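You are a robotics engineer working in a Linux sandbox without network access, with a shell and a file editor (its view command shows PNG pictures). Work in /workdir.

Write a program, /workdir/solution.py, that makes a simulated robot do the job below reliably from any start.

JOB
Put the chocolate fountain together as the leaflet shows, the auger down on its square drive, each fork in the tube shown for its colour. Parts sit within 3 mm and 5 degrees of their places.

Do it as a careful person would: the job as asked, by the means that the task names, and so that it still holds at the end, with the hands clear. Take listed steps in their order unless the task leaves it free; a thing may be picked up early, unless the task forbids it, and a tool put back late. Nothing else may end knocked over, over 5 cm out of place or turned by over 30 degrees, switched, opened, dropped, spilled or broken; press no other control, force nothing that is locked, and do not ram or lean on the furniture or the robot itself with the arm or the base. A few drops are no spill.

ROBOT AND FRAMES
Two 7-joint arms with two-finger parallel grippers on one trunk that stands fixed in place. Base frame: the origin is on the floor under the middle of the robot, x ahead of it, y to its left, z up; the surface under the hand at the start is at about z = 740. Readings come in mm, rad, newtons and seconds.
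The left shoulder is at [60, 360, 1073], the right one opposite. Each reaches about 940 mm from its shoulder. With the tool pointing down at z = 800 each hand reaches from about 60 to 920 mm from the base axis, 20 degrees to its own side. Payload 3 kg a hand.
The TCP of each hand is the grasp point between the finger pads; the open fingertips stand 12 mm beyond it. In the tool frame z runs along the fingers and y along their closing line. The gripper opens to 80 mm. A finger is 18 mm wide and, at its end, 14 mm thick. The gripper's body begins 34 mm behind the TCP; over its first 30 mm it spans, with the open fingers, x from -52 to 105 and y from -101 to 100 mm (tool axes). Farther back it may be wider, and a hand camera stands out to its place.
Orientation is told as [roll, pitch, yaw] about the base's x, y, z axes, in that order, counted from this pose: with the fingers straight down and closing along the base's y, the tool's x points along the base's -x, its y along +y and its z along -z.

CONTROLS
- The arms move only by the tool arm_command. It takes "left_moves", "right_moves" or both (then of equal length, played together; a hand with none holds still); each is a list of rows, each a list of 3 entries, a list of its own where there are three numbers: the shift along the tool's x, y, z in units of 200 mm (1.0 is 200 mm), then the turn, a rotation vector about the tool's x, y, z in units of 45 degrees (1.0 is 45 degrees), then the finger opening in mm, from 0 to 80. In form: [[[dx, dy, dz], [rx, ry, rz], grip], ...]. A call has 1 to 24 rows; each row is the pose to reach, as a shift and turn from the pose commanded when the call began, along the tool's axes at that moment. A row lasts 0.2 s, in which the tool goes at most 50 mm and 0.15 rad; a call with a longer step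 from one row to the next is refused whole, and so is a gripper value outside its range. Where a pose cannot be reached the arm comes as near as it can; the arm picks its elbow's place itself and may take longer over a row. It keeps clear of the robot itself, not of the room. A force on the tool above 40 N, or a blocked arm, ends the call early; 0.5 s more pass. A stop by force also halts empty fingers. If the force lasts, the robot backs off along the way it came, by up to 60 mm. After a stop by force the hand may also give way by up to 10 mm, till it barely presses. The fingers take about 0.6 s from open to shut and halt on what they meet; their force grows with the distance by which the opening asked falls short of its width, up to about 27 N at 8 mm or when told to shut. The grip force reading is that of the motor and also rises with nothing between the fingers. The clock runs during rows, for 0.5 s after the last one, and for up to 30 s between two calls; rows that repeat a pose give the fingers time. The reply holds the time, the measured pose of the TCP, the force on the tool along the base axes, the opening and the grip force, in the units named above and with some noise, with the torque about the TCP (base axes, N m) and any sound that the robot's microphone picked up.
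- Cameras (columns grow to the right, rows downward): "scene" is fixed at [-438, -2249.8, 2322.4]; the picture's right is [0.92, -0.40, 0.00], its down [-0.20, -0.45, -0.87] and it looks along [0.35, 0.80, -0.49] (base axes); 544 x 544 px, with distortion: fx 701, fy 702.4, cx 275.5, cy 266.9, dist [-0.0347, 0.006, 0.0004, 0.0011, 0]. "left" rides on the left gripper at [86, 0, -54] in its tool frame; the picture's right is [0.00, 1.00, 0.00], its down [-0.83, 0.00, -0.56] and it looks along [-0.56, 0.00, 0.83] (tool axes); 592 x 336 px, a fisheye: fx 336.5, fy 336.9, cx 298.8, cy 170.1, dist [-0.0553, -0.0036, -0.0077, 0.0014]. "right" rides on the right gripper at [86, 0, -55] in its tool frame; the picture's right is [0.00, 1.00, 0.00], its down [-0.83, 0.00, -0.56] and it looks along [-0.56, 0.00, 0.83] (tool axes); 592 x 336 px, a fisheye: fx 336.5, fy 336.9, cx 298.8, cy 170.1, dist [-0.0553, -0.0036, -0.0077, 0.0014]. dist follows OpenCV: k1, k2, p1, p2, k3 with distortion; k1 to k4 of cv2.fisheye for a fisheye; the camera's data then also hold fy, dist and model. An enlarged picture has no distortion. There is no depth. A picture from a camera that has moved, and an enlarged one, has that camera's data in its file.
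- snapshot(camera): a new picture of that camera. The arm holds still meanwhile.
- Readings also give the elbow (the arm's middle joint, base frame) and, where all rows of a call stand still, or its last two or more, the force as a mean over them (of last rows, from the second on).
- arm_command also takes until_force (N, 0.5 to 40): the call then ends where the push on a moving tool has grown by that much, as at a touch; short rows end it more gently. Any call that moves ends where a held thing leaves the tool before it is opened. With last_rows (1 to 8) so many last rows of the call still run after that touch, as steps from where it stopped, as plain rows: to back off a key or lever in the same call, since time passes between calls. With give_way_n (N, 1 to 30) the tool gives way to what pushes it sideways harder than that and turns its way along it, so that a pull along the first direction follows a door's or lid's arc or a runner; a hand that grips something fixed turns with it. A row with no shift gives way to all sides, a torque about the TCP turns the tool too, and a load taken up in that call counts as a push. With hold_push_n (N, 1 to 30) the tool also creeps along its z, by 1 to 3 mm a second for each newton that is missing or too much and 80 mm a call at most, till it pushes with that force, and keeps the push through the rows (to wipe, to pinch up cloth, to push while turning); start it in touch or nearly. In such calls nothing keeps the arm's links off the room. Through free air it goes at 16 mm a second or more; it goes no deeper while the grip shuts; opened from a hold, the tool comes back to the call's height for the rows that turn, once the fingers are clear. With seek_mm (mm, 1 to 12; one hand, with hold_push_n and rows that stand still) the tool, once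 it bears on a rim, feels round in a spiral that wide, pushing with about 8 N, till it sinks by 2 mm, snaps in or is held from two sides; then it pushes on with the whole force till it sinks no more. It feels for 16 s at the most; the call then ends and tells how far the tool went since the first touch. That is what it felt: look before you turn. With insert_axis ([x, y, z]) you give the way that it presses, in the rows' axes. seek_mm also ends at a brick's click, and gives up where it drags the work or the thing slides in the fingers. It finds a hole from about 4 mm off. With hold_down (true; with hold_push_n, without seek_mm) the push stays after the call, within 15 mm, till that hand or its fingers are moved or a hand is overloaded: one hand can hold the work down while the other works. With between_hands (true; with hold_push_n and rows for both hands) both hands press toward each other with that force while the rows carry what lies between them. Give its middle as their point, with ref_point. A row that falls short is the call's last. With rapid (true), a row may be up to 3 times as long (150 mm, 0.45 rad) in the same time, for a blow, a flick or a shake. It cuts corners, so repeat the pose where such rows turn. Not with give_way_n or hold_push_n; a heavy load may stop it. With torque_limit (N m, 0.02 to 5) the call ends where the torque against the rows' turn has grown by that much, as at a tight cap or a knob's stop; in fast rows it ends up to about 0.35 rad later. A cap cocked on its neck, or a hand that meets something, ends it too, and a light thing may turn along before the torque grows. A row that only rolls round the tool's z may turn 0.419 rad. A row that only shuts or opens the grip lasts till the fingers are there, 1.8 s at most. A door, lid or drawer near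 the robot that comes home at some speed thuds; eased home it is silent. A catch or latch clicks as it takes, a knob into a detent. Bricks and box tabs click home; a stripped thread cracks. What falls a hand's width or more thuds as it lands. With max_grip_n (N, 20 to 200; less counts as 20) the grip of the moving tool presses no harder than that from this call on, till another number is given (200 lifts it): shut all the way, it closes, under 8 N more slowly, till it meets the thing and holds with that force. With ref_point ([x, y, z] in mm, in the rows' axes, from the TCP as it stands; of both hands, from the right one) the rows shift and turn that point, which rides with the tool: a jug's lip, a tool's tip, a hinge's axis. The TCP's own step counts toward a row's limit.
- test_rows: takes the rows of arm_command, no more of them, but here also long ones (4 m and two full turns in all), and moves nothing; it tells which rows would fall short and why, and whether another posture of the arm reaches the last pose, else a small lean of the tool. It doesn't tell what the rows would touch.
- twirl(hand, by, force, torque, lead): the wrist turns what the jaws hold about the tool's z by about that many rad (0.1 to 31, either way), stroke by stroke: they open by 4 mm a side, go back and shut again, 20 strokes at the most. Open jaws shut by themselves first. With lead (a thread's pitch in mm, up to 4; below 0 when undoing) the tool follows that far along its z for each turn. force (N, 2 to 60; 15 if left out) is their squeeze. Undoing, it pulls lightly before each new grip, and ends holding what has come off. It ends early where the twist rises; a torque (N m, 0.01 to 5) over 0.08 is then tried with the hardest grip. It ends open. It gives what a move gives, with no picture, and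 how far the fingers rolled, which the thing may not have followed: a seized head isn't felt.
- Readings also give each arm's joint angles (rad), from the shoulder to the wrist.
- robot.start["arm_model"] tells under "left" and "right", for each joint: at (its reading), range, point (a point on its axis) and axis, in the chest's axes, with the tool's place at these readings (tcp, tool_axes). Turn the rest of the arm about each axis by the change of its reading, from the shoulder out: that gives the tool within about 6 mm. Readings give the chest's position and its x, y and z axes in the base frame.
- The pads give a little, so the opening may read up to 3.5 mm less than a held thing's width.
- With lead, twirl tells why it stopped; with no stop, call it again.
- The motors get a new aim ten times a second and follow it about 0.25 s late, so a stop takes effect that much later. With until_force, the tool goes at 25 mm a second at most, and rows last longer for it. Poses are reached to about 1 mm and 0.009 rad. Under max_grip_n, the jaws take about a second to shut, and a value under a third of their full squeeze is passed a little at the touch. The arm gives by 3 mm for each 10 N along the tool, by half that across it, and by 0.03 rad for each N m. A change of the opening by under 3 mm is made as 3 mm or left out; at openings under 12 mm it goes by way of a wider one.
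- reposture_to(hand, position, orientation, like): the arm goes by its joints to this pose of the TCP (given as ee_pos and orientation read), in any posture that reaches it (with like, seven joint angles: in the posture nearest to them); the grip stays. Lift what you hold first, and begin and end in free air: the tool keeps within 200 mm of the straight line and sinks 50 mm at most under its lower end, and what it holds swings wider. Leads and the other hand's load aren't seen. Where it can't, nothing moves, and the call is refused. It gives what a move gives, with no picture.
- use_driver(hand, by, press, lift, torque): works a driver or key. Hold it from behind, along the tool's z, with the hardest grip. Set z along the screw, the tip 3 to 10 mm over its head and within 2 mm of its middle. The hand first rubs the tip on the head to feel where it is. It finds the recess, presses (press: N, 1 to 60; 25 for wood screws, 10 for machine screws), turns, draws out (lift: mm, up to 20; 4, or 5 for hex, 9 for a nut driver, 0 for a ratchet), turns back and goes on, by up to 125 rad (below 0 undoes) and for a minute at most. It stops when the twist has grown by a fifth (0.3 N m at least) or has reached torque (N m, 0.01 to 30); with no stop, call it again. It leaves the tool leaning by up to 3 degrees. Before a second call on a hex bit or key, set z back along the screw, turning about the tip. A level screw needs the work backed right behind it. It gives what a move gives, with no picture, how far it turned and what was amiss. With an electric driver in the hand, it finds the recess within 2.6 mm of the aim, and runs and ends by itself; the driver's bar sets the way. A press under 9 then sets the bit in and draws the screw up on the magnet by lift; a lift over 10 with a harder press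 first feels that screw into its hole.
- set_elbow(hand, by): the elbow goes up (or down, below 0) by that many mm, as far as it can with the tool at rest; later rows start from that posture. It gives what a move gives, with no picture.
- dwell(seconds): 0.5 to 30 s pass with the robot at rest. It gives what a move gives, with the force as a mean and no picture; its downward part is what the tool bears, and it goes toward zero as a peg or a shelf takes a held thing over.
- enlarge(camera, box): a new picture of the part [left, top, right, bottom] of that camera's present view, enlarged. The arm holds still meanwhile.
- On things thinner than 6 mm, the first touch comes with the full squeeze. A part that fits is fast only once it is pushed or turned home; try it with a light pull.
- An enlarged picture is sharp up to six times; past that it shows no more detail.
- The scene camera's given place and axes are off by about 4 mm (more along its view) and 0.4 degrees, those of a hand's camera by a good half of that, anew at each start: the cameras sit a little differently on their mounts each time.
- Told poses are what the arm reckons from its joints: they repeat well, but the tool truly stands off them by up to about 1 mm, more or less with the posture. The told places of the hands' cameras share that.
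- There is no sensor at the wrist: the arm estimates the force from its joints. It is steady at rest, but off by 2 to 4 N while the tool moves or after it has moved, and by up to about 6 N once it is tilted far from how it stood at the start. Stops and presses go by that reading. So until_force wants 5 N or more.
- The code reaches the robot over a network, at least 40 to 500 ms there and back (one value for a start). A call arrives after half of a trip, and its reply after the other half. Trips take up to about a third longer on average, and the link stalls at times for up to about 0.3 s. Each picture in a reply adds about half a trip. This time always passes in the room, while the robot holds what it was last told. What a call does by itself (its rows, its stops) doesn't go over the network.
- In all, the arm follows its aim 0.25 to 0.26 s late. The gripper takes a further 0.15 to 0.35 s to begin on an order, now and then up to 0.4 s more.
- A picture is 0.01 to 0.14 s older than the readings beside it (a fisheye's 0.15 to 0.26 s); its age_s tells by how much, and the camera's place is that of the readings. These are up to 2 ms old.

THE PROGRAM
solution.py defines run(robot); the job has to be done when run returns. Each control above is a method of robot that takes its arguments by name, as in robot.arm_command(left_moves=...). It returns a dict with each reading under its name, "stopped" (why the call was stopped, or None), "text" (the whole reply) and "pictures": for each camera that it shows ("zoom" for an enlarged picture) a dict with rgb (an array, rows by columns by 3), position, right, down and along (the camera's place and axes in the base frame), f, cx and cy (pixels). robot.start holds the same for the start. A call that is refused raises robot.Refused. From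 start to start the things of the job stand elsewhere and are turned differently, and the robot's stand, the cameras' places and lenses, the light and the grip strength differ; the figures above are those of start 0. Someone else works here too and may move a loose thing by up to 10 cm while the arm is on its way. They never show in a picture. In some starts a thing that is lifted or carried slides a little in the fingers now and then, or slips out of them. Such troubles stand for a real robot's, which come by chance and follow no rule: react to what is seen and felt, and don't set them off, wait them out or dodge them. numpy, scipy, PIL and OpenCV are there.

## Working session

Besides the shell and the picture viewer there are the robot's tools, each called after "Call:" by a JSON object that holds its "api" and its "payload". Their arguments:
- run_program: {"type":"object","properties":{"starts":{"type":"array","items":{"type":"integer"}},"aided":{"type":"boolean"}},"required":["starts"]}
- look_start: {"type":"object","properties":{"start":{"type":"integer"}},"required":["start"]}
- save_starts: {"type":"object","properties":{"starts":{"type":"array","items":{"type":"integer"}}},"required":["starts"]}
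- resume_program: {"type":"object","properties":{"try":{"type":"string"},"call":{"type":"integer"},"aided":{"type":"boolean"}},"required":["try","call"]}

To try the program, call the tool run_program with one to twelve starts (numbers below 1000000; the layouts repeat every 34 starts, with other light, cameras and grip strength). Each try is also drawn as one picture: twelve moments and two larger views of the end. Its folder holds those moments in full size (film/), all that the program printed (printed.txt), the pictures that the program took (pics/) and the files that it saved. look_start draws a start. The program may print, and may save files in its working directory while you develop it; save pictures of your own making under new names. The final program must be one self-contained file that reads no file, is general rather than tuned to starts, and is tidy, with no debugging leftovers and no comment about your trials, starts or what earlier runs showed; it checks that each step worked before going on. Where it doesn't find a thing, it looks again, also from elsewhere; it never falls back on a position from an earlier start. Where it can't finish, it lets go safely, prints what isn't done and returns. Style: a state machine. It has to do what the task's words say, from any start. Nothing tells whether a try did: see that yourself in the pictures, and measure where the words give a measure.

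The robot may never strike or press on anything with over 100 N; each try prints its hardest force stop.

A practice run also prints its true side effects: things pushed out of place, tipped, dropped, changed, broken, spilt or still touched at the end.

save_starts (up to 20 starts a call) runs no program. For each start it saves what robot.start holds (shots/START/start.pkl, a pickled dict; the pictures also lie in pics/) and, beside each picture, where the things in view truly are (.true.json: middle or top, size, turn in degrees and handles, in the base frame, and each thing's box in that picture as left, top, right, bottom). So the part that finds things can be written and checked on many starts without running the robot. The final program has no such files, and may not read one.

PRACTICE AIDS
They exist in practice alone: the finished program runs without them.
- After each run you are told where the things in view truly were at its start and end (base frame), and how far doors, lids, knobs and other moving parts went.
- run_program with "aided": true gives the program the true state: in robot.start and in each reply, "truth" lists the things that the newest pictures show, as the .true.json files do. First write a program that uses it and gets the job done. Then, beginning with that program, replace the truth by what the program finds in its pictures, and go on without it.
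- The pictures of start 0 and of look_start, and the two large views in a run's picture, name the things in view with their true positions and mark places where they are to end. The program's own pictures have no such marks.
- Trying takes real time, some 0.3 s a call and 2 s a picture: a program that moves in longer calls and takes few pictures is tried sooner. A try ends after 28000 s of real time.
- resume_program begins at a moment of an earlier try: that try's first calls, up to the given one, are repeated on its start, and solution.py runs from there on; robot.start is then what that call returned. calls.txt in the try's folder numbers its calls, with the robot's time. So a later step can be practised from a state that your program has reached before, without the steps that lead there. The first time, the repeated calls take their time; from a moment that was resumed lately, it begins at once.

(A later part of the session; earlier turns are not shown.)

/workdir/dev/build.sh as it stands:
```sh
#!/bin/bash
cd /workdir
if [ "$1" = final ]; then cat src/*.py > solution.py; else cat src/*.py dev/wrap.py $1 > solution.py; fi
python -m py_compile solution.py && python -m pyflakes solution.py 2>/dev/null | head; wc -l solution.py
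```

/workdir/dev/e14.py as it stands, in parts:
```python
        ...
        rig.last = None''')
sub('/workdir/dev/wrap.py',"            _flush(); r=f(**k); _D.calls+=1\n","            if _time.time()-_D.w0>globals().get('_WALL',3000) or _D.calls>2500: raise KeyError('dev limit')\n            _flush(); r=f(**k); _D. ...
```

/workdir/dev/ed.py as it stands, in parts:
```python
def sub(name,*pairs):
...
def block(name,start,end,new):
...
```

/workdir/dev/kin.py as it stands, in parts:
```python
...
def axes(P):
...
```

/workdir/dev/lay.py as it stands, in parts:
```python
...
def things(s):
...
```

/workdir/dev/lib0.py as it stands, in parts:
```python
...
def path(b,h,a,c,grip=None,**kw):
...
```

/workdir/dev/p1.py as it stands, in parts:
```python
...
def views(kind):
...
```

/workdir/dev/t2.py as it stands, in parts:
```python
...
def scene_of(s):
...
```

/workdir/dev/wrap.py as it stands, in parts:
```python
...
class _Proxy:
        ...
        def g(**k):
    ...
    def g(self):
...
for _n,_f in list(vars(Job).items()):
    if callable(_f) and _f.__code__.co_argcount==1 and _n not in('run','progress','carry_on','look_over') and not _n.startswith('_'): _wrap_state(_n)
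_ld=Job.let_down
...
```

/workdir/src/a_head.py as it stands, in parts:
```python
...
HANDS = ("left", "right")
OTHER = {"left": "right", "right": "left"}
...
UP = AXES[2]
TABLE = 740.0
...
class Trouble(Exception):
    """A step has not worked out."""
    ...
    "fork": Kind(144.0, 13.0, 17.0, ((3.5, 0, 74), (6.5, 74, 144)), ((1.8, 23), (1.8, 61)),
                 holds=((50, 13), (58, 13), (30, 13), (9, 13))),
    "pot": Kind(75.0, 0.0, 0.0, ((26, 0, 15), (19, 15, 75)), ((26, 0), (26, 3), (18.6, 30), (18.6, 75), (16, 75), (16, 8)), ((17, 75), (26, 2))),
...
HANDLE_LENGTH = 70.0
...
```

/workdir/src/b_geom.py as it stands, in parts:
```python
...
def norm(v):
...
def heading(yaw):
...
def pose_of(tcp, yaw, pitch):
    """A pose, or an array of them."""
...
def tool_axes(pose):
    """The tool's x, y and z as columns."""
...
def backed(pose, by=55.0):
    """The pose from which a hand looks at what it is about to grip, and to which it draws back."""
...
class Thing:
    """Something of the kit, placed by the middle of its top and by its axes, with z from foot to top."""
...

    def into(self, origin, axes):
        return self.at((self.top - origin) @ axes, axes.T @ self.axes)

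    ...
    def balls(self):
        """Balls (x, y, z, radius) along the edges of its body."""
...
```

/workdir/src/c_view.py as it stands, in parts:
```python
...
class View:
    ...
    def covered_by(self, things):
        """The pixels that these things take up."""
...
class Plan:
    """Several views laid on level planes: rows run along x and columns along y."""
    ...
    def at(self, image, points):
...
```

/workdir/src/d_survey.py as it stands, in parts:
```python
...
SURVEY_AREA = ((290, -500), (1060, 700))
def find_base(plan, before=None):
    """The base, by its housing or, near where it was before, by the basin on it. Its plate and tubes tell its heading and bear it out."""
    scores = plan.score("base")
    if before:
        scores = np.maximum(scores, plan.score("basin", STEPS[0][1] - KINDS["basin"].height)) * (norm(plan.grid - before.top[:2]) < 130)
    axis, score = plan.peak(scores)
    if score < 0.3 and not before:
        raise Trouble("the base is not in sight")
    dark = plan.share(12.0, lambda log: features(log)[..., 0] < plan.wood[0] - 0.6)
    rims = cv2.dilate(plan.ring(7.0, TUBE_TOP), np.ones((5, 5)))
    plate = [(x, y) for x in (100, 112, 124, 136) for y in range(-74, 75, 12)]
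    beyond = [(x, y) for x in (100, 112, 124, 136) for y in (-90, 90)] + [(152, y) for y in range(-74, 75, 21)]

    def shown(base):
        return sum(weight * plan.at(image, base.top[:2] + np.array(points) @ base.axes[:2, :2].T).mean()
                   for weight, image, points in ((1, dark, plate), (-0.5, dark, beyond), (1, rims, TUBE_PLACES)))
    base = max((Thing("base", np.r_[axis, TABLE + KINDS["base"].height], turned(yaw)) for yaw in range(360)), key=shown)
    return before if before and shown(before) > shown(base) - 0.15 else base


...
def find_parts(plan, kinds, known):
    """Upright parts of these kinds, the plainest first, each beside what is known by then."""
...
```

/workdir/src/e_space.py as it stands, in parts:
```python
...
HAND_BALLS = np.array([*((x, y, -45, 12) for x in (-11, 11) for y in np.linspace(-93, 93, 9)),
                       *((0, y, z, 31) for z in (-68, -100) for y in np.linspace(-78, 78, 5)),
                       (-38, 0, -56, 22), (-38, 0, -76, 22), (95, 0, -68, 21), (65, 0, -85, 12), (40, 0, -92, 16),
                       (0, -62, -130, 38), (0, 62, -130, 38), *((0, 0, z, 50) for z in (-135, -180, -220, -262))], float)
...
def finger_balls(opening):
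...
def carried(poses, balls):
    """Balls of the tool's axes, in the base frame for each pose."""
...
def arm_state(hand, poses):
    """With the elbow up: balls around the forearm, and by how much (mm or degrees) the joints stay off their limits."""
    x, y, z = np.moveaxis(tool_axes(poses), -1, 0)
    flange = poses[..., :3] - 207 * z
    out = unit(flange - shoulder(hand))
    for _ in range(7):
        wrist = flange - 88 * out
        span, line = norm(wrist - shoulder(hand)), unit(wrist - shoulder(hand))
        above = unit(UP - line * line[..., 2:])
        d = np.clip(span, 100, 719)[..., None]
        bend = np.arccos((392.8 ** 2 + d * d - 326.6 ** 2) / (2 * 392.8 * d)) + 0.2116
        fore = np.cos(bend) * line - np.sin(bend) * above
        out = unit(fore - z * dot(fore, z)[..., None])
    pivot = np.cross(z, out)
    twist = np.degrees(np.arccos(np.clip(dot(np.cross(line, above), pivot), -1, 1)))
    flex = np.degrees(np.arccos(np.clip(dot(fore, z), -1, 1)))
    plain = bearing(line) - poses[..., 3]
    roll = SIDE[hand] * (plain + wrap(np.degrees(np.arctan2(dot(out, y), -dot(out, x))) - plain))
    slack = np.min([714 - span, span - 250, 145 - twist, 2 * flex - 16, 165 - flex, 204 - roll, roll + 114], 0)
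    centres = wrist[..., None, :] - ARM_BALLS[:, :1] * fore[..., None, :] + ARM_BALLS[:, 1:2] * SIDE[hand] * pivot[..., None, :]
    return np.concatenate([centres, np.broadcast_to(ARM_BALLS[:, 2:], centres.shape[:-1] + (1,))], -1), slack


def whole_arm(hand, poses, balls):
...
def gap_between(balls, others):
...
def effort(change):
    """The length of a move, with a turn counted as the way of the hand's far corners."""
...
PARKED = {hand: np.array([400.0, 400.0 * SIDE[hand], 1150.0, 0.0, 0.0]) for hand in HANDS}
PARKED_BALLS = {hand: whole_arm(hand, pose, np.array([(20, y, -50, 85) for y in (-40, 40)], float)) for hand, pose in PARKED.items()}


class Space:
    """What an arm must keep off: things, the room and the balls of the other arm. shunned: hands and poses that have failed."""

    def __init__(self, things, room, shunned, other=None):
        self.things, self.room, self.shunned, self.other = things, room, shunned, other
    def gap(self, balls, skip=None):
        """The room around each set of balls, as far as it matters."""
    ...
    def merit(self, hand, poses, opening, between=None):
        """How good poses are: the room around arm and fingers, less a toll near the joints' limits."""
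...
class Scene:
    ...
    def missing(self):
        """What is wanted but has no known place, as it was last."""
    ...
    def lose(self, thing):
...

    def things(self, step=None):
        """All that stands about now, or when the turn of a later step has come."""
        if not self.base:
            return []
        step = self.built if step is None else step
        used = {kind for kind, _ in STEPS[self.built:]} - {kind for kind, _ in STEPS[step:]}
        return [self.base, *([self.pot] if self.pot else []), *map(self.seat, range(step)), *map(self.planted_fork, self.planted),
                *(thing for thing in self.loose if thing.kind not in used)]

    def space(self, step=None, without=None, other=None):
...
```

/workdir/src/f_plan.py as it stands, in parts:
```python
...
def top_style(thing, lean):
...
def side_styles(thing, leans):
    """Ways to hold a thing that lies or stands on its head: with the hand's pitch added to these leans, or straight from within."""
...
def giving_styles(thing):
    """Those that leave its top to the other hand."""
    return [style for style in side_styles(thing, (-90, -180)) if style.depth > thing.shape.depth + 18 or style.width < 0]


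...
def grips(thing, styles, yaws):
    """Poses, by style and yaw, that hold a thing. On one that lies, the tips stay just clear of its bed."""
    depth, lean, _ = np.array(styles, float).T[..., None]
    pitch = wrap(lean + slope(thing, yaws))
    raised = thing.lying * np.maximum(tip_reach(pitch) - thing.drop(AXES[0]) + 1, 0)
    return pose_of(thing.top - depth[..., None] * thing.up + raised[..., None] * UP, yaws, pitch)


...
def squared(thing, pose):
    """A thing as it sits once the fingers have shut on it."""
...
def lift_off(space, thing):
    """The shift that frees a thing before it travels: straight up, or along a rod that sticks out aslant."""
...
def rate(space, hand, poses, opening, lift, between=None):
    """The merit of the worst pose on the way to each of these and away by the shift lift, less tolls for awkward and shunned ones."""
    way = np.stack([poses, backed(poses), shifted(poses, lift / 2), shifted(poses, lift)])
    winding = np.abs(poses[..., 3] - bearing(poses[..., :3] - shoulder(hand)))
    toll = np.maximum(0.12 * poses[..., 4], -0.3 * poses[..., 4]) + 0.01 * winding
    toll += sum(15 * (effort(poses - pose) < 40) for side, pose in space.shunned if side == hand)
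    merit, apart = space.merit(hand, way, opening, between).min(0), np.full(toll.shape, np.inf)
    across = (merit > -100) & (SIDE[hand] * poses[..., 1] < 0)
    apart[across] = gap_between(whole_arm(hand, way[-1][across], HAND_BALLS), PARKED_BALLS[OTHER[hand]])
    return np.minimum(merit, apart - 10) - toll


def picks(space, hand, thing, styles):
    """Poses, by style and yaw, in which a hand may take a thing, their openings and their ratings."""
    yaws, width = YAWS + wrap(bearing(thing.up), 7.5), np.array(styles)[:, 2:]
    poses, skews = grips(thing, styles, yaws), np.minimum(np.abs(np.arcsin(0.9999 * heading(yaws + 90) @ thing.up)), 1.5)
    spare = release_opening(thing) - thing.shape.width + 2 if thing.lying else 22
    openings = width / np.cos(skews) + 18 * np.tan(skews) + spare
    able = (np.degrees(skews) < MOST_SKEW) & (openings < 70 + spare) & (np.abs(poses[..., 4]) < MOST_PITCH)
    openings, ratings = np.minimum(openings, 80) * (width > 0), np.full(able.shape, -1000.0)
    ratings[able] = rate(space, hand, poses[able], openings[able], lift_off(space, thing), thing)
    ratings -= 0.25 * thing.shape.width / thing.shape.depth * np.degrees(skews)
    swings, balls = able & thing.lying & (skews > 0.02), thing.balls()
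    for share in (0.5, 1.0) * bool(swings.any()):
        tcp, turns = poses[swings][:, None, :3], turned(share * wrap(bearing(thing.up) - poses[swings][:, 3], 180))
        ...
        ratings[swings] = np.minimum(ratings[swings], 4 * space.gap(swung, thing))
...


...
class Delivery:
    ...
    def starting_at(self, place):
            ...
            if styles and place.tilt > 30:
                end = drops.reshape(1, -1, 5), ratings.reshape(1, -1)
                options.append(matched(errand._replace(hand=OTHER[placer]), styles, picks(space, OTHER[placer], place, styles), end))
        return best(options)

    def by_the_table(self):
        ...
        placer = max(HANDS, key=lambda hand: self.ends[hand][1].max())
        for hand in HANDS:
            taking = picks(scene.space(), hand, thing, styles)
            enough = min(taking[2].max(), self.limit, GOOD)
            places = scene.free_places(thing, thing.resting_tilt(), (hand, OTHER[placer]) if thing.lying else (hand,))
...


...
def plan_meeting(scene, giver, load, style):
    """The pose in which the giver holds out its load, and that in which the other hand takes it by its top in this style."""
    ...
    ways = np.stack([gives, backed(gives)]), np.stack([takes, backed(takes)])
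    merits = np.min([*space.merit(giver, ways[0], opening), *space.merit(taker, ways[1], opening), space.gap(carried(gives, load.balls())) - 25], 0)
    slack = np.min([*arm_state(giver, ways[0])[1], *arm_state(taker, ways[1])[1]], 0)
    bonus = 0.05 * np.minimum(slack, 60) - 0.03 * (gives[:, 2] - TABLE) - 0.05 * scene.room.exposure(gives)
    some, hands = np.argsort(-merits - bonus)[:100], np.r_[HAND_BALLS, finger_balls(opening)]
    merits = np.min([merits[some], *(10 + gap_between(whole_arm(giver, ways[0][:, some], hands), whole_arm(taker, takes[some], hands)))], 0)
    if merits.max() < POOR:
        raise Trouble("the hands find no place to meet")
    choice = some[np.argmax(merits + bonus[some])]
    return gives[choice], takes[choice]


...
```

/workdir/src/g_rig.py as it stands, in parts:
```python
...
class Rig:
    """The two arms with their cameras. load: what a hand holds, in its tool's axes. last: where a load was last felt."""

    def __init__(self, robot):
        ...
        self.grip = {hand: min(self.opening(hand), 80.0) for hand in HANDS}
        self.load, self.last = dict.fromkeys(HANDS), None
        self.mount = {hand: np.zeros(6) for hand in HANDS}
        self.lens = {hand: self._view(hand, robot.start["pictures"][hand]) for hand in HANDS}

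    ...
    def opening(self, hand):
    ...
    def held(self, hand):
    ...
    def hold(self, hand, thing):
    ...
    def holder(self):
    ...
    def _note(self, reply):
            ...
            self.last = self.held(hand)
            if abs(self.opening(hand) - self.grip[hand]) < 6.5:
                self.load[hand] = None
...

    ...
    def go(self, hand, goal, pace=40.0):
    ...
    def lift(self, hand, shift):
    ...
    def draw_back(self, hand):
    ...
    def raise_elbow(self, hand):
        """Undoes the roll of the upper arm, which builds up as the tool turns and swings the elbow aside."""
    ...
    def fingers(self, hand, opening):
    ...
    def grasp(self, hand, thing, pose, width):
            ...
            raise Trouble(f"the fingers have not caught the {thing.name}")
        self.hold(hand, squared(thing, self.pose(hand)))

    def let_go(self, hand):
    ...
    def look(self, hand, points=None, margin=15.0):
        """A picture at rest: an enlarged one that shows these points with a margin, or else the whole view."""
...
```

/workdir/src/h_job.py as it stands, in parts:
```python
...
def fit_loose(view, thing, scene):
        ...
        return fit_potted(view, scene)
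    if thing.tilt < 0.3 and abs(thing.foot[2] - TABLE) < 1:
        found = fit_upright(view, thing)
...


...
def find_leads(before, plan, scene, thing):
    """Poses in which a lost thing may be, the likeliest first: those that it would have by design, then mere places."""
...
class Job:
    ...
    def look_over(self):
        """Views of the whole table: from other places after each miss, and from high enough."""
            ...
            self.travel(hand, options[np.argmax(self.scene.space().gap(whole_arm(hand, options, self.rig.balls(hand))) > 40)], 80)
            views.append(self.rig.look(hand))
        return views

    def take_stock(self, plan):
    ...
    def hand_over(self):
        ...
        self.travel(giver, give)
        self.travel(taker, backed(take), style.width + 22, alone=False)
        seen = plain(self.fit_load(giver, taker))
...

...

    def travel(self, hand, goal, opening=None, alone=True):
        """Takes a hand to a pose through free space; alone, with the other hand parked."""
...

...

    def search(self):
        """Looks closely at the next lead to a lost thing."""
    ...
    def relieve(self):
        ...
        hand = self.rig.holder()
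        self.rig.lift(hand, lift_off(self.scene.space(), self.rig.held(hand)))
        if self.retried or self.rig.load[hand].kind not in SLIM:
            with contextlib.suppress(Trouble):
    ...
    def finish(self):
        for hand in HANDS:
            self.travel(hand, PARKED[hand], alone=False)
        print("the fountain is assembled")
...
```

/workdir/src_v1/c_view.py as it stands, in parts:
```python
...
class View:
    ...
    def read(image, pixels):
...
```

View /workdir/v/b.png

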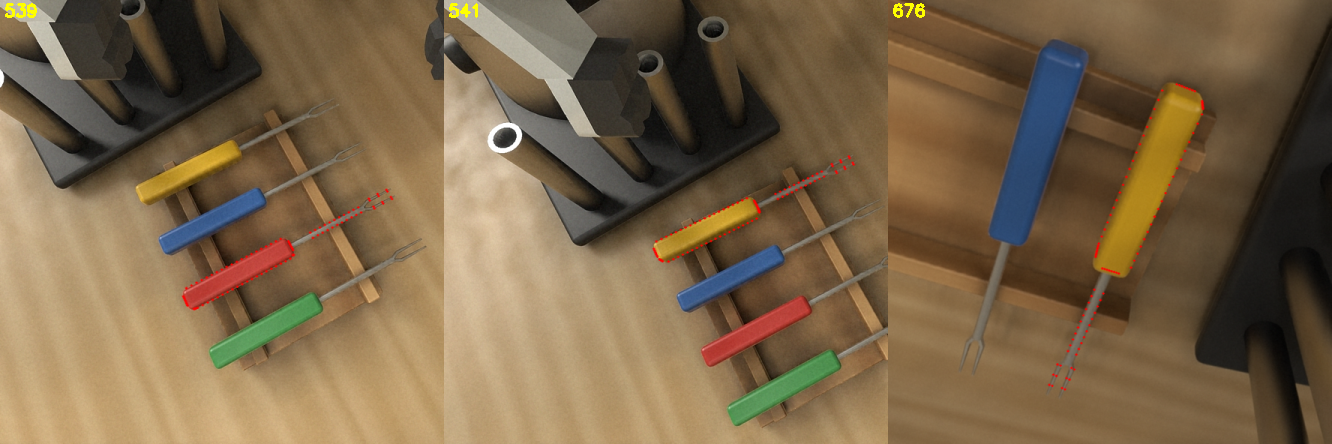

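```bash
cd /workdir; cat > dev/t11.py <<'E'
from t2 import *
S=scene_of(27); print(S.room.left,S.room.far,S.room.leaflet)
th=[t for t in S.loose if t.kind=='medium'][0]; print(th.top)
for top in (th.top,np.array([920,564,774.]),np.array([927.3,569.4,774])):
  t=th.at(top); S.loose=[x for x in S.loose if x.kind!='medium']+[t]
  st=[top_style(t,l) for l in (0,10,17,24,30,36,42,48,54,60,-8,-15,-22,-30)]
  P,O,Rr=picks(S.space(),'left',t,st)
  print(top)
  for k,s in enumerate(st):
    sl=arm_state('left',P[k])[1]; j=Rr[k].argmax(); print('  ',s.lean,round(Rr[k,j],1),P[k,j,3],'slack',sl[j].round(1),'maxslack',sl.max().round(1),P[k,sl.argmax(),3])
E
python dev/t11.py; python - <<'E'
import sys; sys.path.insert(0,'dev')
from lay import things
import numpy as np
for s in range(34):
    T=things(s); out=[]
    for t in T:
        if any(k in t['name'] for k in('tier','riser','crown','basin','auger')):
            c=np.array(t['centre'][:2]); d=min(np.linalg.norm(c-[60,360]),np.linalg.norm(c-[60,-360]))
            if d>830: out.append((t['name'][:6],c.tolist(),int(d)))
    if out: print(s,out)
E
```

```text
685.0 1068.0 [875. 130.]
[928. 569. 774.]
[928. 569. 774.]
   0 -596.0 15.0 slack -95.9 maxslack -95.9 -270.0
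   10 -566.7 -165.0 slack -63.8 maxslack -63.8 -165.0
   17 -548.1 -165.0 slack -44.3 maxslack -44.3 -165.0
   24 -532.6 -165.0 slack -28.0 maxslack -28.0 -165.0
   30 -522.2 -165.0 slack -16.8 maxslack -16.8 -165.0
   36 -514.7 -165.0 slack -8.6 maxslack -8.6 -165.0
   42 -511.1 -157.5 slack -4.3 maxslack -3.4 -165.0
   48 -509.2 -157.5 slack -1.7 maxslack -1.7 -157.5
   54 -510.5 180.0 slack -2.3 maxslack -2.3 -157.5
   60 -515.3 -142.5 slack -6.5 maxslack -5.6 -157.5
   -8 -572.2 15.0 slack -69.8 maxslack -69.8 15.0
   -15 -554.1 15.0 slack -49.6 maxslack -49.6 15.0
   -22 -538.9 15.0 slack -32.3 maxslack -32.3 15.0
   -30 -525.8 15.0 slack -16.8 maxslack -16.8 15.0
[920. 564. 774.]
   0 -587.1 15.0 slack -87.0 maxslack -87.0 -270.0
   10 -557.9 -165.0 slack -54.9 maxslack -54.9 -165.0
   17 -539.3 -165.0 slack -35.5 maxslack -35.5 -165.0
   24 -523.9 -165.0 slack -19.2 maxslack -19.2 -165.0
   30 -513.5 -165.0 slack -8.1 maxslack -8.1 -165.0
   36 -29.2 -165.0 slack 0.1 maxslack 0.1 -165.0
   42 -50.6 -150.0 slack 1.3 maxslack 5.1 -165.0
   48 -11.3 172.5 slack 4.4 maxslack 5.9 -150.0
   54 -12.0 172.5 slack 5.5 maxslack 6.5 -150.0
   60 -13.6 172.5 slack 4.4 maxslack 4.4 172.5
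   -8 -563.4 15.0 slack -61.0 maxslack -61.0 15.0
   -15 -545.2 15.0 slack -40.7 maxslack -40.7 15.0
   -22 -530.1 15.0 slack -23.5 maxslack -23.5 15.0
   -30 -517.1 15.0 slack -8.1 maxslack -8.1 15.0
[927.3 569.4 774. ]
   0 -595.4 15.0 slack -95.4 maxslack -95.4 -270.0
   10 -566.2 -165.0 slack -63.2 maxslack -63.2 -165.0
   17 -547.5 -165.0 slack -43.7 maxslack -43.7 -165.0
   24 -532.1 -165.0 slack -27.4 maxslack -27.4 -165.0
   30 -521.6 -165.0 slack -16.2 maxslack -16.2 -165.0
   36 -514.1 -165.0 slack -8.0 maxslack -8.0 -165.0
   42 -510.6 -157.5 slack -3.8 maxslack -2.8 -165.0
   48 -508.6 -157.5 slack -1.1 maxslack -1.1 -157.5
   54 -509.8 180.0 slack -1.6 maxslack -1.6 180.0
   60 -514.5 -142.5 slack -5.8 maxslack -5.0 -157.5
   -8 -571.6 15.0 slack -69.2 maxslack -69.2 15.0
   -15 -553.5 15.0 slack -49.0 maxslack -49.0 15.0
   -22 -538.3 15.0 slack -31.7 maxslack -31.7 15.0
   -30 -525.3 15.0 slack -16.2 maxslack -16.2 15.0
1 [('riser ', [918.0, -289.0], 860)]
2 [('auger', [896.0, 292.0], 838)]
6 [('riser ', [892.0, -216.0], 844)]
7 [('riser ', [913.0, -246.0], 860), ('medium', [916.0, 502.0], 867), ('riser ', [922.0, -145.0], 888)]
8 [('founta', [938.0, -240.0], 886)]
14 [('riser ', [946.0, -218.0], 897)]
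15 [('riser ', [911.0, -271.0], 855), ('medium', [924.0, 482.0], 872)]
16 [('medium', [915.0, 472.0], 862)]
19 [('medium', [920.0, 457.0], 865), ('auger', [908.0, 338.0], 848)]
20 [('riser ', [888.0, -282.0], 831), ('medium', [890.0, 449.0], 834)]
21 [('riser ', [883.0, -180.0], 842)]
23 [('auger', [896.0, 280.0], 839)]
24 [('riser ', [953.0, -264.0], 898)]
25 [('riser ', [912.0, -294.0], 854)]
26 [('medium', [933.0, 505.0], 884)]
27 [('medium', [928.0, 569.0], 892)]
28 [('medium', [915.0, 450.0], 859), ('founta', [929.0, -288.0], 871)]
32 [('medium', [883.0, 505.0], 835)]
33 [('riser ', [879.0, -175.0], 839)]
```

```bash
cd /workdir/dev; cat ed.py; cat > /tmp/e1.py <<'E'
import sys; sys.path.insert(0,'/workdir/dev')
from ed import *
sub('a','''                 holds=((50, 13), (58, 13), (30, 13), (9, 13))),''','''                 holds=((50, 13), (58, 13), (30, 13), (9, 13), (131, 7))),''')
sub('e','714 - span','718 - span')
sub('f','''    """Those that leave its top to the other hand."""
    return [style for style in side_styles(thing, (-90, -180)) if style.depth > thing.shape.depth + 18 or style.width < 0]''',
'''    """Those that leave its top to the other hand, within sight."""
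    return [style for style in side_styles(thing, (-90, -180)) if thing.shape.depth + 18 < style.depth < HANDLE_LENGTH or style.width < 0]''',
'''On one that lies, the tips stay just clear of its bed."""''','''On one that lies, the tips stay just clear of its bed;
    one that stands is held nearer to the tips when the hand is stretched out."""''',
'''    return pose_of(thing.top - depth[..., None] * thing.up + raised[..., None] * UP, yaws, pitch)''',
'''    short = (thing.tilt < 10) * 0.45 * np.maximum(pitch - 36, 0)
    return pose_of(thing.top - depth[..., None] * thing.up + raised[..., None] * UP + short[..., None] * heading(yaws), yaws, pitch)''',
'''    ratings -= 0.25 * thing.shape.width / thing.shape.depth * np.degrees(skews)''',
'''    ratings -= 0.25 * thing.shape.width / thing.shape.depth * np.degrees(skews) + 4 * (np.abs(width) < 10)''')
E
python /tmp/e1.py; cd ..; python dev/t11.py | head -14; python dev/t10.py 16 24 25 30 31 18 19
```

```text
def sub(name,*pairs):
    import glob
    p=glob.glob(f'/workdir/src/{name}*.py')[0] if len(name)==1 else name; s=open(p).read()
    for a,b in zip(pairs[::2],pairs[1::2]):
        assert s.count(a)==1,(p,s.count(a),a[:80])
        s=s.replace(a,b)
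    open(p,'w').write(s)
def block(name,start,end,new):
    import glob
    p=glob.glob(f'/workdir/src/{name}*.py')[0]; s=open(p).read()
    assert s.count(start)==1,(start,s.count(start)); a=s.index(start); b=s.index(end,a+1) if end else len(s)
    open(p,'w').write(s[:a]+new+s[b:])
685.0 1068.0 [875. 130.]
[928. 569. 774.]
[928. 569. 774.]
   0 -592.0 15.0 slack -91.9 maxslack -91.9 -270.0
   10 -562.7 -165.0 slack -59.8 maxslack -59.8 -165.0
   17 -544.1 -165.0 slack -40.3 maxslack -40.3 -165.0
   24 -528.6 -165.0 slack -24.0 maxslack -24.0 -165.0
   30 -518.2 -165.0 slack -12.8 maxslack -12.8 -165.0
   36 -510.7 -165.0 slack -4.6 maxslack -4.6 -165.0
   42 -45.0 -150.0 slack 0.1 maxslack 3.2 -165.0
   48 -10.6 180.0 slack 4.2 maxslack 6.1 -150.0
   54 -12.1 180.0 slack 5.9 maxslack 9.3 -150.0
   60 -14.4 180.0 slack 9.5 maxslack 9.8 -150.0
   -8 -568.2 15.0 slack -65.8 maxslack -65.8 15.0
16 base[640.  29.] -88 | -12/10 -12/21 -10/20 | -7/21 -7/21 3/21 | 8/20 17/23 18/25 | 6/18 13/23 16/25
24 base[627.  27.] -87 | -4/19 -4/19 -3/19 | -13/19 -13/19 12/19 | 10/18 13/22 16/22 | -0/22 19/25 19/25
25 base[573. -47.] -178 | 7/19 -10/12 -7/12 | 7/21 -12/18 13/18 | 19/22 12/21 17/21 | 22/25 22/25 22/25
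30 base[642.  87.] -92 | -2/18 -2/18 3/18 | -6/18 -6/18 13/18 | 20/17 21/23 22/23 | 17/12 22/25 22/25
31 base[598. -35.] 1 | 2/16 -9/18 -8/18 | 10/25 1/25 7/25 | 15/25 15/25 15/25 | -1/16 -1/17 9/19
18 base[547.  -9.] -19 | 13/13 8/15 16/15 | 23/25 23/25 23/25 | 19/25 19/25 19/25 | 9/25 10/25 14/25
19 base[589.  12.] 90 | 21/25 -27/11 -27/14 | 21/25 -16/25 -16/25 | 17/25 -7/25 -5/25 | 0/18 -10/25 -10/25
```

```bash
cd /workdir/dev; cat > /tmp/e2.py <<'E'
import sys; sys.path.insert(0,'/workdir/dev')
from ed import *
sub('e','''PARKED_BALLS = {hand: whole_arm(hand, pose, np.array([(20, y, -50, 85) for y in (-40, 40)], float)) for hand, pose in PARKED.items()}
''','''PARKED_BALLS = {hand: whole_arm(hand, pose, np.array([(20, y, -50, 85) for y in (-40, 40)], float)) for hand, pose in PARKED.items()}


def off_parked(hand, poses):
    """The room between an arm in these poses and the other one, parked."""
    return gap_between(whole_arm(hand, poses, HAND_BALLS), PARKED_BALLS[OTHER[hand]])
''')
sub('f','''    apart[across] = gap_between(whole_arm(hand, way[-1][across], HAND_BALLS), PARKED_BALLS[OTHER[hand]])''',
'''    apart[across] = off_parked(hand, way[-1][across])''',
'''    merits = np.min([*space.merit(giver, ways[0], opening), *space.merit(taker, ways[1], opening), space.gap(carried(gives, load.balls())) - 25], 0)''',
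'''    merits = np.min([*space.merit(giver, ways[0], opening), *space.merit(taker, ways[1], opening), space.gap(carried(gives, load.balls())) - 25,
                     off_parked(giver, gives) - 30, off_parked(taker, takes) - 30], 0)''',
'''    choice = some[np.argmax(merits + bonus[some])]
''','''    choice = some[np.argmax(merits + bonus[some])]
    global _M; _M = merits[np.argmax(merits + bonus[some])]
''')
E
python /tmp/e2.py; cd ..; cat > dev/t12.py <<'E'
from t2 import *
import t2
for s in map(int,sys.argv[2:]):
    S=scene_of(s); S.built=9; S.loose=[]; S.planted=['red','green','blue']
    for kind in sys.argv[1].split(','):
      th=Thing(kind,[0,0,0]); 
      for giver in HANDS:
        line=f'{s} {kind} {giver[0]} '
        for st in giving_styles(th):
            if st.depth==58 or st.depth==42: continue
            load=th.into(*(lambda p:(p[:3],tool_axes(p)))(grips(th,[st],np.zeros(1))[0,0]))
            if kind=='fork' and st.lean<-125: continue
            try: g,t=plan_meeting(S,giver,load,top_style(load,0)); line+=f' {st.lean}:{t2._M:.0f}@{g[0]:.0f},{g[1]:.0f},{g[2]-740:.0f},{g[3]:.0f}'
            except Trouble: line+=f' {st.lean}:!'
        print(line,flush=True)
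E
python dev/t12.py fork 25 16 7 33 & python dev/t12.py crown,riser,large 25 > /tmp/b.txt; wait; cat /tmp/b.txt
```

```text
25 fork l  -90:25@450,90,200,-135 -80:21@520,90,200,-120 -73:14@520,90,200,-120 -66:5@520,90,200,-105 -60:-3@450,90,200,-120 -54:! -48:! -42:! -98:25@450,90,200,-120 -105:25@450,90,200,-120
25 fork r  -90:25@450,-180,200,105 -80:21@450,-180,200,105 -73:14@450,270,200,135 -66:5@450,270,200,135 -60:-3@450,270,200,135 -54:! -48:! -42:! -98:25@450,-180,200,90 -105:25@450,-180,200,90
16 fork l  -90:25@450,90,200,-120 -80:21@520,180,200,-120 -73:14@520,180,200,-105 -66:5@450,-270,200,-135 -60:-3@450,-270,200,-135 -54:! -48:! -42:! -98:25@450,90,200,-120 -105:25@450,90,200,-120
16 fork r  -90:25@520,-90,200,90 -80:21@520,-90,200,120 -73:14@520,-90,200,120 -66:5@520,-90,200,105 -60:-3@450,0,200,105 -54:! -48:! -42:! -98:25@450,-180,200,90 -105:25@450,-180,200,90
7 fork l  -90:25@450,-270,200,-135 -80:21@450,-180,200,-135 -73:14@450,-270,200,-135 -66:5@450,-270,200,-135 -60:-3@450,-270,200,-135 -54:! -48:! -42:! -98:25@520,-180,200,-135 -105:25@450,-180,280,-135
7 fork r  -90:25@520,-90,200,120 -80:21@520,-90,200,120 -73:14@520,270,200,120 -66:5@520,-90,200,105 -60:-3@520,-90,200,135 -54:! -48:! -42:! -98:25@450,-90,200,135 -105:25@450,-90,200,135
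33 fork l  -90:25@450,-270,200,-135 -80:21@450,-270,200,-135 -73:14@450,-270,200,-135 -66:5@450,-270,200,-135 -60:-3@450,-270,200,-135 -54:! -48:! -42:! -98:25@450,180,200,-105 -105:24@450,180,200,-105
33 fork r  -90:25@450,-180,200,105 -80:21@520,-180,200,120 -73:14@520,-180,200,105 -66:5@520,-180,200,105 -60:-3@520,-180,200,90 -54:! -48:! -42:! -98:25@450,-180,200,90 -105:25@450,-180,200,90
25 crown l  -90:18@520,90,200,-120 -80:7@520,90,200,-120 -73:1@520,90,200,-120 -66:! -60:! -54:! -48:! -42:! -98:19@520,90,200,-120 -105:18@520,90,200,-105 -180:17@520,270,280,-45 -170:16@380,-270,200,-105 -163:16@450,-270,280,-90 -156:16@450,-270,280,-105 -150:16@520,-270,280,-105 -144:15@450,-270,200,-105 -138:16@450,-270,200,-105 -132:16@520,-270,200,-105 -188:25@450,0,280,-105 -195:25@380,90,200,-90
25 crown r  -90:18@520,-180,200,120 -80:7@520,-180,200,120 -73:1@520,-180,200,105 -66:! -60:! -54:! -48:! -42:! -98:19@450,-180,200,90 -105:18@450,-180,200,90 -180:17@520,-270,360,60 -170:16@380,0,200,90 -163:15@450,180,200,75 -156:16@450,180,280,105 -150:16@450,180,200,75 -144:16@450,180,200,105 -138:16@450,180,200,105 -132:16@520,180,200,105 -188:25@520,-270,360,75 -195:25@520,-270,360,75
25 riser l  -90:25@520,90,200,-120 -80:21@520,90,200,-120 -73:14@520,90,200,-120 -66:5@520,90,200,-105 -60:-3@520,90,200,-120 -54:! -48:! -42:! -98:25@520,90,200,-120 -105:25@520,90,200,-105 -180:25@450,0,360,-90 -170:25@520,-270,360,-105 -163:25@520,-270,360,-105 -156:25@450,-270,280,-105 -150:25@450,-270,280,-105 -144:25@520,-270,280,-105 -138:25@450,-270,200,-120 -132:25@520,-270,200,-120 -188:25@450,0,280,-105 -195:25@380,90,200,-90
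25 riser r  -90:25@450,-180,200,105 -80:21@520,-180,200,120 -73:14@520,-180,200,105 -66:5@450,270,200,135 -60:-3@450,270,200,135 -54:! -48:! -42:! -98:25@450,-180,200,90 -105:25@450,-180,200,90 -180:25@450,0,360,90 -170:25@450,0,360,90 -163:25@380,90,200,90 -156:25@380,90,200,90 -150:25@520,180,280,120 -144:25@450,90,280,90 -138:25@450,90,280,90 -132:25@520,180,200,120 -188:25@450,-270,360,75 -195:25@450,-270,360,75
25 large l  -180:3@520,270,280,-45 -170:3@520,270,280,-45 -188:24@450,0,280,-105
25 large r  -180:3@520,270,280,135 -170:3@520,270,200,135 -188:25@520,-270,360,75
```

```bash
cd /workdir/dev; cat > /tmp/e3.py <<'E'
import sys; sys.path.insert(0,'/workdir/dev')
from ed import *
sub('f','''    return [style for style in side_styles(thing, (-90, -180)) if thing.shape.depth + 18 < style.depth < HANDLE_LENGTH or style.width < 0]''',
'''    return [style for style in side_styles(thing, (-90, -180))
            if style.lean < -70 and (thing.shape.depth + 18 < style.depth < HANDLE_LENGTH or style.width < 0)]''',
'''    some, hands = np.argsort(-merits - bonus)[:100], np.r_[HAND_BALLS, finger_balls(opening)]
    merits = np.min([merits[some], *(10 + gap_between(whole_arm(giver, ways[0][:, some], hands), whole_arm(taker, takes[some], hands)))], 0)''',
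'''    some = np.argsort(-merits - bonus)[:100]
    arms = whole_arm(giver, ways[0][:, some], HAND_BALLS), whole_arm(taker, takes[some], np.r_[HAND_BALLS, finger_balls(opening)])
    merits = np.min([merits[some], *(10 + gap_between(*arms))], 0)''')
E
python /tmp/e3.py; cd ..; sed -i 's/top_style(load,0)/top_style(load,float(os.environ.get("L",0)))/' dev/t12.py; (python dev/t12.py fork 25;  L=-30 python dev/t12.py fork 25; L=10 python dev/t12.py fork 25; python dev/t12.py auger 25) & python dev/t12.py crown,large 25 > /tmp/b.txt; L=24 python dev/t12.py crown,large,riser 25 >> /tmp/b.txt; wait; cat /tmp/b.txt
```

```text
25 fork l  -90:25@450,90,200,-135 -80:21@520,90,200,-120 -73:14@520,90,200,-120 -98:25@450,90,200,-120 -105:25@450,90,200,-120
25 fork r  -90:25@450,-180,200,105 -80:21@450,-180,200,105 -73:14@450,270,200,135 -98:25@450,-180,200,90 -105:25@450,-180,200,90
25 fork l  -90:25@520,180,200,-90 -80:25@520,180,200,-90 -73:25@520,180,200,-90 -98:25@520,180,200,-90 -105:25@520,180,200,-90
25 fork r  -90:25@450,-180,200,90 -80:25@450,-180,200,75 -73:25@450,-180,200,75 -98:25@450,-180,200,90 -105:25@450,-180,200,90
25 fork l  -90:24@520,90,200,-120 -80:14@520,90,200,-120 -73:5@520,90,200,-120 -98:25@450,90,200,-120 -105:25@450,90,200,-120
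25 fork r  -90:24@380,270,200,150 -80:14@450,270,200,90 -73:5@450,270,200,135 -98:25@450,-90,360,105 -105:25@380,-90,200,75
25 auger l 
25 auger r 
25 crown l  -90:18@520,90,200,-120 -80:7@520,90,200,-120 -73:1@520,90,200,-120 -98:25@520,90,200,-120 -105:25@520,90,200,-105 -180:25@450,0,360,-90 -170:25@520,-270,360,-105 -163:25@520,-270,360,-105 -156:25@450,-270,280,-105 -150:25@450,-270,280,-105 -144:25@520,-270,280,-105 -138:25@450,-270,200,-120 -132:25@520,-270,200,-120 -188:25@450,0,280,-105 -195:25@380,90,200,-90
25 crown r  -90:18@520,-180,200,120 -80:7@520,-180,200,120 -73:1@520,-180,200,105 -98:25@450,-180,200,90 -105:25@450,-180,200,90 -180:25@450,0,360,90 -170:25@450,0,360,90 -163:25@380,90,200,90 -156:25@380,90,200,90 -150:25@520,180,280,120 -144:25@450,90,280,90 -138:25@450,90,280,90 -132:25@520,180,200,120 -188:25@520,-270,360,75 -195:25@520,-270,360,75
25 large l  -180:25@450,0,360,-90 -170:25@520,-270,360,-105 -188:24@450,0,280,-105
25 large r  -180:25@450,0,360,90 -170:25@520,180,360,105 -188:25@520,-270,360,75
25 crown l  -90:-3@450,90,200,-135 -80:! -73:! -98:6@450,90,200,-120 -105:14@450,90,200,-120 -180:25@450,180,280,-90 -170:25@450,180,280,-90 -163:25@450,180,280,-90 -156:25@450,-270,280,-105 -150:25@520,270,280,-60 -144:25@520,270,280,-60 -138:24@450,-270,200,-105 -132:25@520,-270,200,-120 -188:25@450,180,280,-90 -195:25@450,180,280,-90
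25 crown r  -90:-3@450,-90,280,105 -80:! -73:! -98:6@450,-90,280,105 -105:14@450,-90,360,90 -180:25@450,-90,280,105 -170:24@450,-270,280,90 -163:24@450,-270,280,90 -156:25@450,180,280,90 -150:25@520,180,280,90 -144:25@450,180,200,75 -138:25@450,180,200,90 -132:25@520,180,200,90 -188:25@450,-270,280,75 -195:25@450,-180,280,90
25 large l  -180:24@520,270,200,-45 -170:24@520,270,200,-45 -188:25@520,180,280,-90
25 large r  -180:25@450,-270,280,90 -170:25@450,-270,280,90 -188:25@520,-270,280,90
25 riser l  -90:11@450,90,200,-120 -80:0@450,90,200,-105 -73:! -98:20@450,90,200,-120 -105:25@450,90,200,-120 -180:25@450,0,280,-105 -170:25@450,0,280,-105 -163:25@450,0,280,-105 -156:25@450,-270,280,-105 -150:25@450,-270,280,-105 -144:25@520,-270,280,-105 -138:24@450,-270,200,-105 -132:25@520,-270,200,-120 -188:25@450,180,280,-90 -195:25@450,180,280,-90
25 riser r  -90:11@450,-90,280,105 -80:0@450,270,200,90 -73:! -98:20@380,270,200,150 -105:25@380,270,280,150 -180:25@450,-90,280,105 -170:25@450,-270,360,75 -163:25@450,-270,360,75 -156:25@450,180,280,105 -150:25@520,180,280,120 -144:25@450,180,200,75 -138:25@450,180,200,105 -132:25@520,180,200,120 -188:25@450,-270,280,75 -195:25@450,-180,280,90
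```

```bash
cd /workdir/dev; cat > /tmp/e4.py <<'E'
import sys; sys.path.insert(0,'/workdir/dev')
from ed import *
sub('f','''    global _M; _M = merits[np.argmax(merits + bonus[some])]
''','',
'''                end = drops.reshape(1, -1, 5), ratings.reshape(1, -1)
''','''                unbent = np.array(self.styles)[:, 1] <= 0
                end = drops[unbent].reshape(1, -1, 5), ratings[unbent].reshape(1, -1)
''')
sub('g','''        self.load, self.last = dict.fromkeys(HANDS), None
''','''        self.load, self.last, self.caught = dict.fromkeys(HANDS), None, {}
''',
'''load: what a hand holds, in its tool's axes. last: where a load was last felt."""''',
'''load: what a hand holds, in its tool's axes, and caught: at what opening.
    last: where a load was last felt."""''',
'''            if abs(self.opening(hand) - self.grip[hand]) < 6.5:''',
'''            if abs(self.opening(hand) - self.grip[hand]) < min(abs(self.caught[hand] - self.grip[hand]) / 2, 6.5):''',
'''        self.hold(hand, squared(thing, self.pose(hand)))
''','''        self.caught[hand] = self.opening(hand)
        self.hold(hand, squared(thing, self.pose(hand)))
''')
block('h','    def travel(self','    def search(self','''    def travel(self, hand, goal, opening=None):
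        """Takes a hand to a pose, with the other hand parked."""
        self.park(OTHER[hand])
        self.reach(hand, goal, opening)

    def park(self, hand):
        if effort(self.rig.pose(hand) - PARKED[hand]) > 20:
            self.reach(hand, PARKED[hand], tolerance=100.0)

    def reach(self, hand, goal, opening=None, tolerance=15.0):
        """Takes a hand to a pose through free space. It turns in stages, and smaller ones when it is tilted, to keep the elbow up."""
        rig, other, laden = self.rig, OTHER[hand], bool(self.rig.load[hand])
        space = self.scene.space(other=whole_arm(other, rig.pose(other), rig.balls(other)))
        for margin in (22.0, 10.0, 2.0):
            route = space.route(hand, rig.pose(hand), goal, rig.balls(hand), margin, laden)
            if route is not None:
                break
        else:
            raise Trouble(f"the {hand} hand finds no free way")
        for leg, end in enumerate(route):
            if opening is not None and not laden and leg == len(route) - 1:
                rig.grip[hand] = min(float(opening), 80.0)
            start = rig.pose(hand)
            turn = 55 if max(abs(start[4]), abs(end[4])) < 32 else 25
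            for pose in np.linspace(start, end, 2 + int(max(effort(end - start) / 330, norm((end - start)[3:]) / turn)))[1:]:
                rig.go(hand, pose)
                self.tend_elbow(hand)
        if effort(goal - rig.pose(hand)) > tolerance:
            raise Trouble(f"the {hand} hand does not reach its place")

    def tend_elbow(self, hand):
        if self.scene.space().gap(carried(self.rig.pose(hand), self.rig.balls(hand))) > 15:
            self.rig.raise_elbow(hand)

    # --------------------------------------------------------------------------- after trouble

    def recover(self):
        """Gets the hands clear of whatever they were at."""
        rig, space = self.rig, self.scene.space()
        if rig.last:
            self.scene.lose(rig.last)
        for hand in sorted(HANDS, key=lambda hand: bool(rig.load[hand])):
            self.tend_elbow(hand)
            if rig.load[hand]:
                rig.lift(hand, lift_off(space, rig.held(hand)))
            elif effort(rig.pose(hand) - PARKED[hand]) > 20:
                rig.fingers(hand, max(rig.opening(hand), rig.grip[hand], 20))
                here, back = space.gap(whole_arm(hand, np.array([rig.pose(hand), backed(rig.pose(hand))]), rig.balls(hand)))
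                if back > min(here, 5) - 1:
                    rig.draw_back(hand)
        rig.last = None
        return self.resurvey if self.calibrated else self.survey

    def resurvey(self):
        """Finds whether what stands on the table has been moved, and leads to what is lost."""
        scene, plan = self.scene, Plan(self.look_over(), *SURVEY_AREA, 1.5)
        scene.base = find_base(plan, scene.base)
        for thing in [thing for thing in (scene.pot, *scene.loose) if thing.stands_on_table()]:
            for found in find_parts(plan, [thing.kind], [other for other in scene.things() if other is not thing and other.kind != "auger"]):
                if 6 < norm(found.top - thing.top) < 130:
                    scene.shift(thing, found)
        if self.rig.holder():
            return self.relieve
        if not scene.missing():
            return self.choose
        self.leads = find_leads(Plan(self.first_views, *SURVEY_AREA, 1.5), plan, scene, scene.missing()[0])
        return self.search

''')
sub('h','''        self.rig.lift(hand, lift_off(self.scene.space(), self.rig.held(hand)))
        if self.retried''','''        if self.retried''',
'''        self.travel(taker, backed(take), style.width + 22, alone=False)''','''        self.reach(taker, backed(take), style.width + 22)''',
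'''        for hand in HANDS:
            self.travel(hand, PARKED[hand], alone=False)
        print("the fountain''','''        for hand in HANDS:
            self.park(hand)
        print("the fountain''',
'''                self.travel(hand, PARKED[hand], alone=False)''','''                self.park(hand)''',
'''    if thing.tilt < 0.3 and abs(thing.foot[2] - TABLE) < 1:''','''    if thing.stands_on_table():''',
'''            views.append(self.rig.look(hand))
''','''            views.append(self.rig.look(hand))
            views[-1].open *= 1 - views[-1].covered_by([self.rig.held(hand)] if self.rig.load[hand] else [])
''')
sub('b','''    def into(self''','''    def stands_on_table(self):
        return self.tilt < 0.3 and abs(self.foot[2] - TABLE) < 1

    def into(self''')
sub('e','''    def things(self, step=None):''','''    def shift(self, thing, found):
        """Takes note that a standing thing has been moved. The auger may have gone along with its pot."""
        if thing is self.pot:
            self.pot, self.loose = found, [other for other in self.loose if other.kind != "auger"]
        else:
            self.loose = [found if other is thing else other for other in self.loose]

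    def things(self, step=None):''')
E
python /tmp/e4.py; cd ..; sed -i "s/'carry_on','look_over'/'carry_on','look_over'/" dev/wrap.py; grep -n "alone" src/*.py; python dev/t2.py 16 24 25 30 27 & python dev/t2.py 18 19 31 1 > /tmp/b.txt; wait; cat /tmp/b.txt
```

```text
16 n[5, 5] medL36:-9 (8s) | yelR0:14@520,-90,200/t0,-40 bluR0:8@520,-180,200/t0,50 red*R0:15 redL0:22k-8@520,180,200 greR0:13k-30@520,-180,200/t0,-30 (3s)
24 n[5, 5] cro*L17:21 risR48:8 augL-35:2 (13s) | greR-8:13@450,-90,200/t0,50 yel*R17:14 yelL0:18k38@520,180,200 redR-8:13k-45@450,-90,200/t0,-40 blu*L36:14 bluL17:18k-15@520,180,200 (6s)
25 n[5, 5] cro*L10:22 (12s) | bluR0:23@450,-180,200 yel*R0:17 yelR0:24@450,-180,200 red*R24:14 redR0:24@450,-180,200 gre*R30:8 greL0:12k-52@520,180,200 (9s)
30 n[5, 5] cro*L0:23 (11s) | redL17:19@450,-270,200 bluL17:18k-15@450,-270,200 yel*R10:14k-8 yelL0:19k30@520,180,200 greR-8:12k-52@520,-180,200/t0,-30 (4s)
27 n[5, 5] medL48:-11 (9s) | redR0:23@520,-90,200 yelR0:23@520,-90,200 bluR0:23@520,-90,200 greR-8:17k15@450,-180,200 (2s)
18 n[5, 5] (9s) | yelR0:19@520,-180,200/t-10,0 bluL17:18@520,180,200/t-10,0 redR0:16@520,-180,200/t-10,0 gre*L30:12k22 greR10:20@520,-180,200/t-10,0 (4s)
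19 n[5, 5] augL-42:12 (9s) | greR0:23@520,-180,200 bluR0:23@520,-180,200 redR0:23@520,-180,200 yelR-8:13k-30@520,-180,200 (2s)
31 n[5, 5] risL10:9 (9s) | yelR0:11@520,-180,200 bluR0:9@520,-180,200 gre*R10:7k-22 greL17:11k-15@520,90,200 red*R-15:3k-38 redL17:7k-15@520,90,200 (5s)
 1 n[5, 5] cro*R10:23 (11s) | redR0:22@520,-180,200 greR0:24@520,-180,200 bluR0:21@520,-180,200 yelR-15:16k-8@450,-180,200 (2s)
```

```bash
cd /workdir; sed -i 's/(norm(plan.grid - before.top\[:2\]) < 130)/(norm(plan.grid - before.top[:2]) < 170)/' src/d_survey.py; dev/build.sh; python -c "
import ast;ast.parse(open('solution.py').read())"; python -m pyflakes solution.py 2>/dev/null | head
```

```text
2172 solution.py
```

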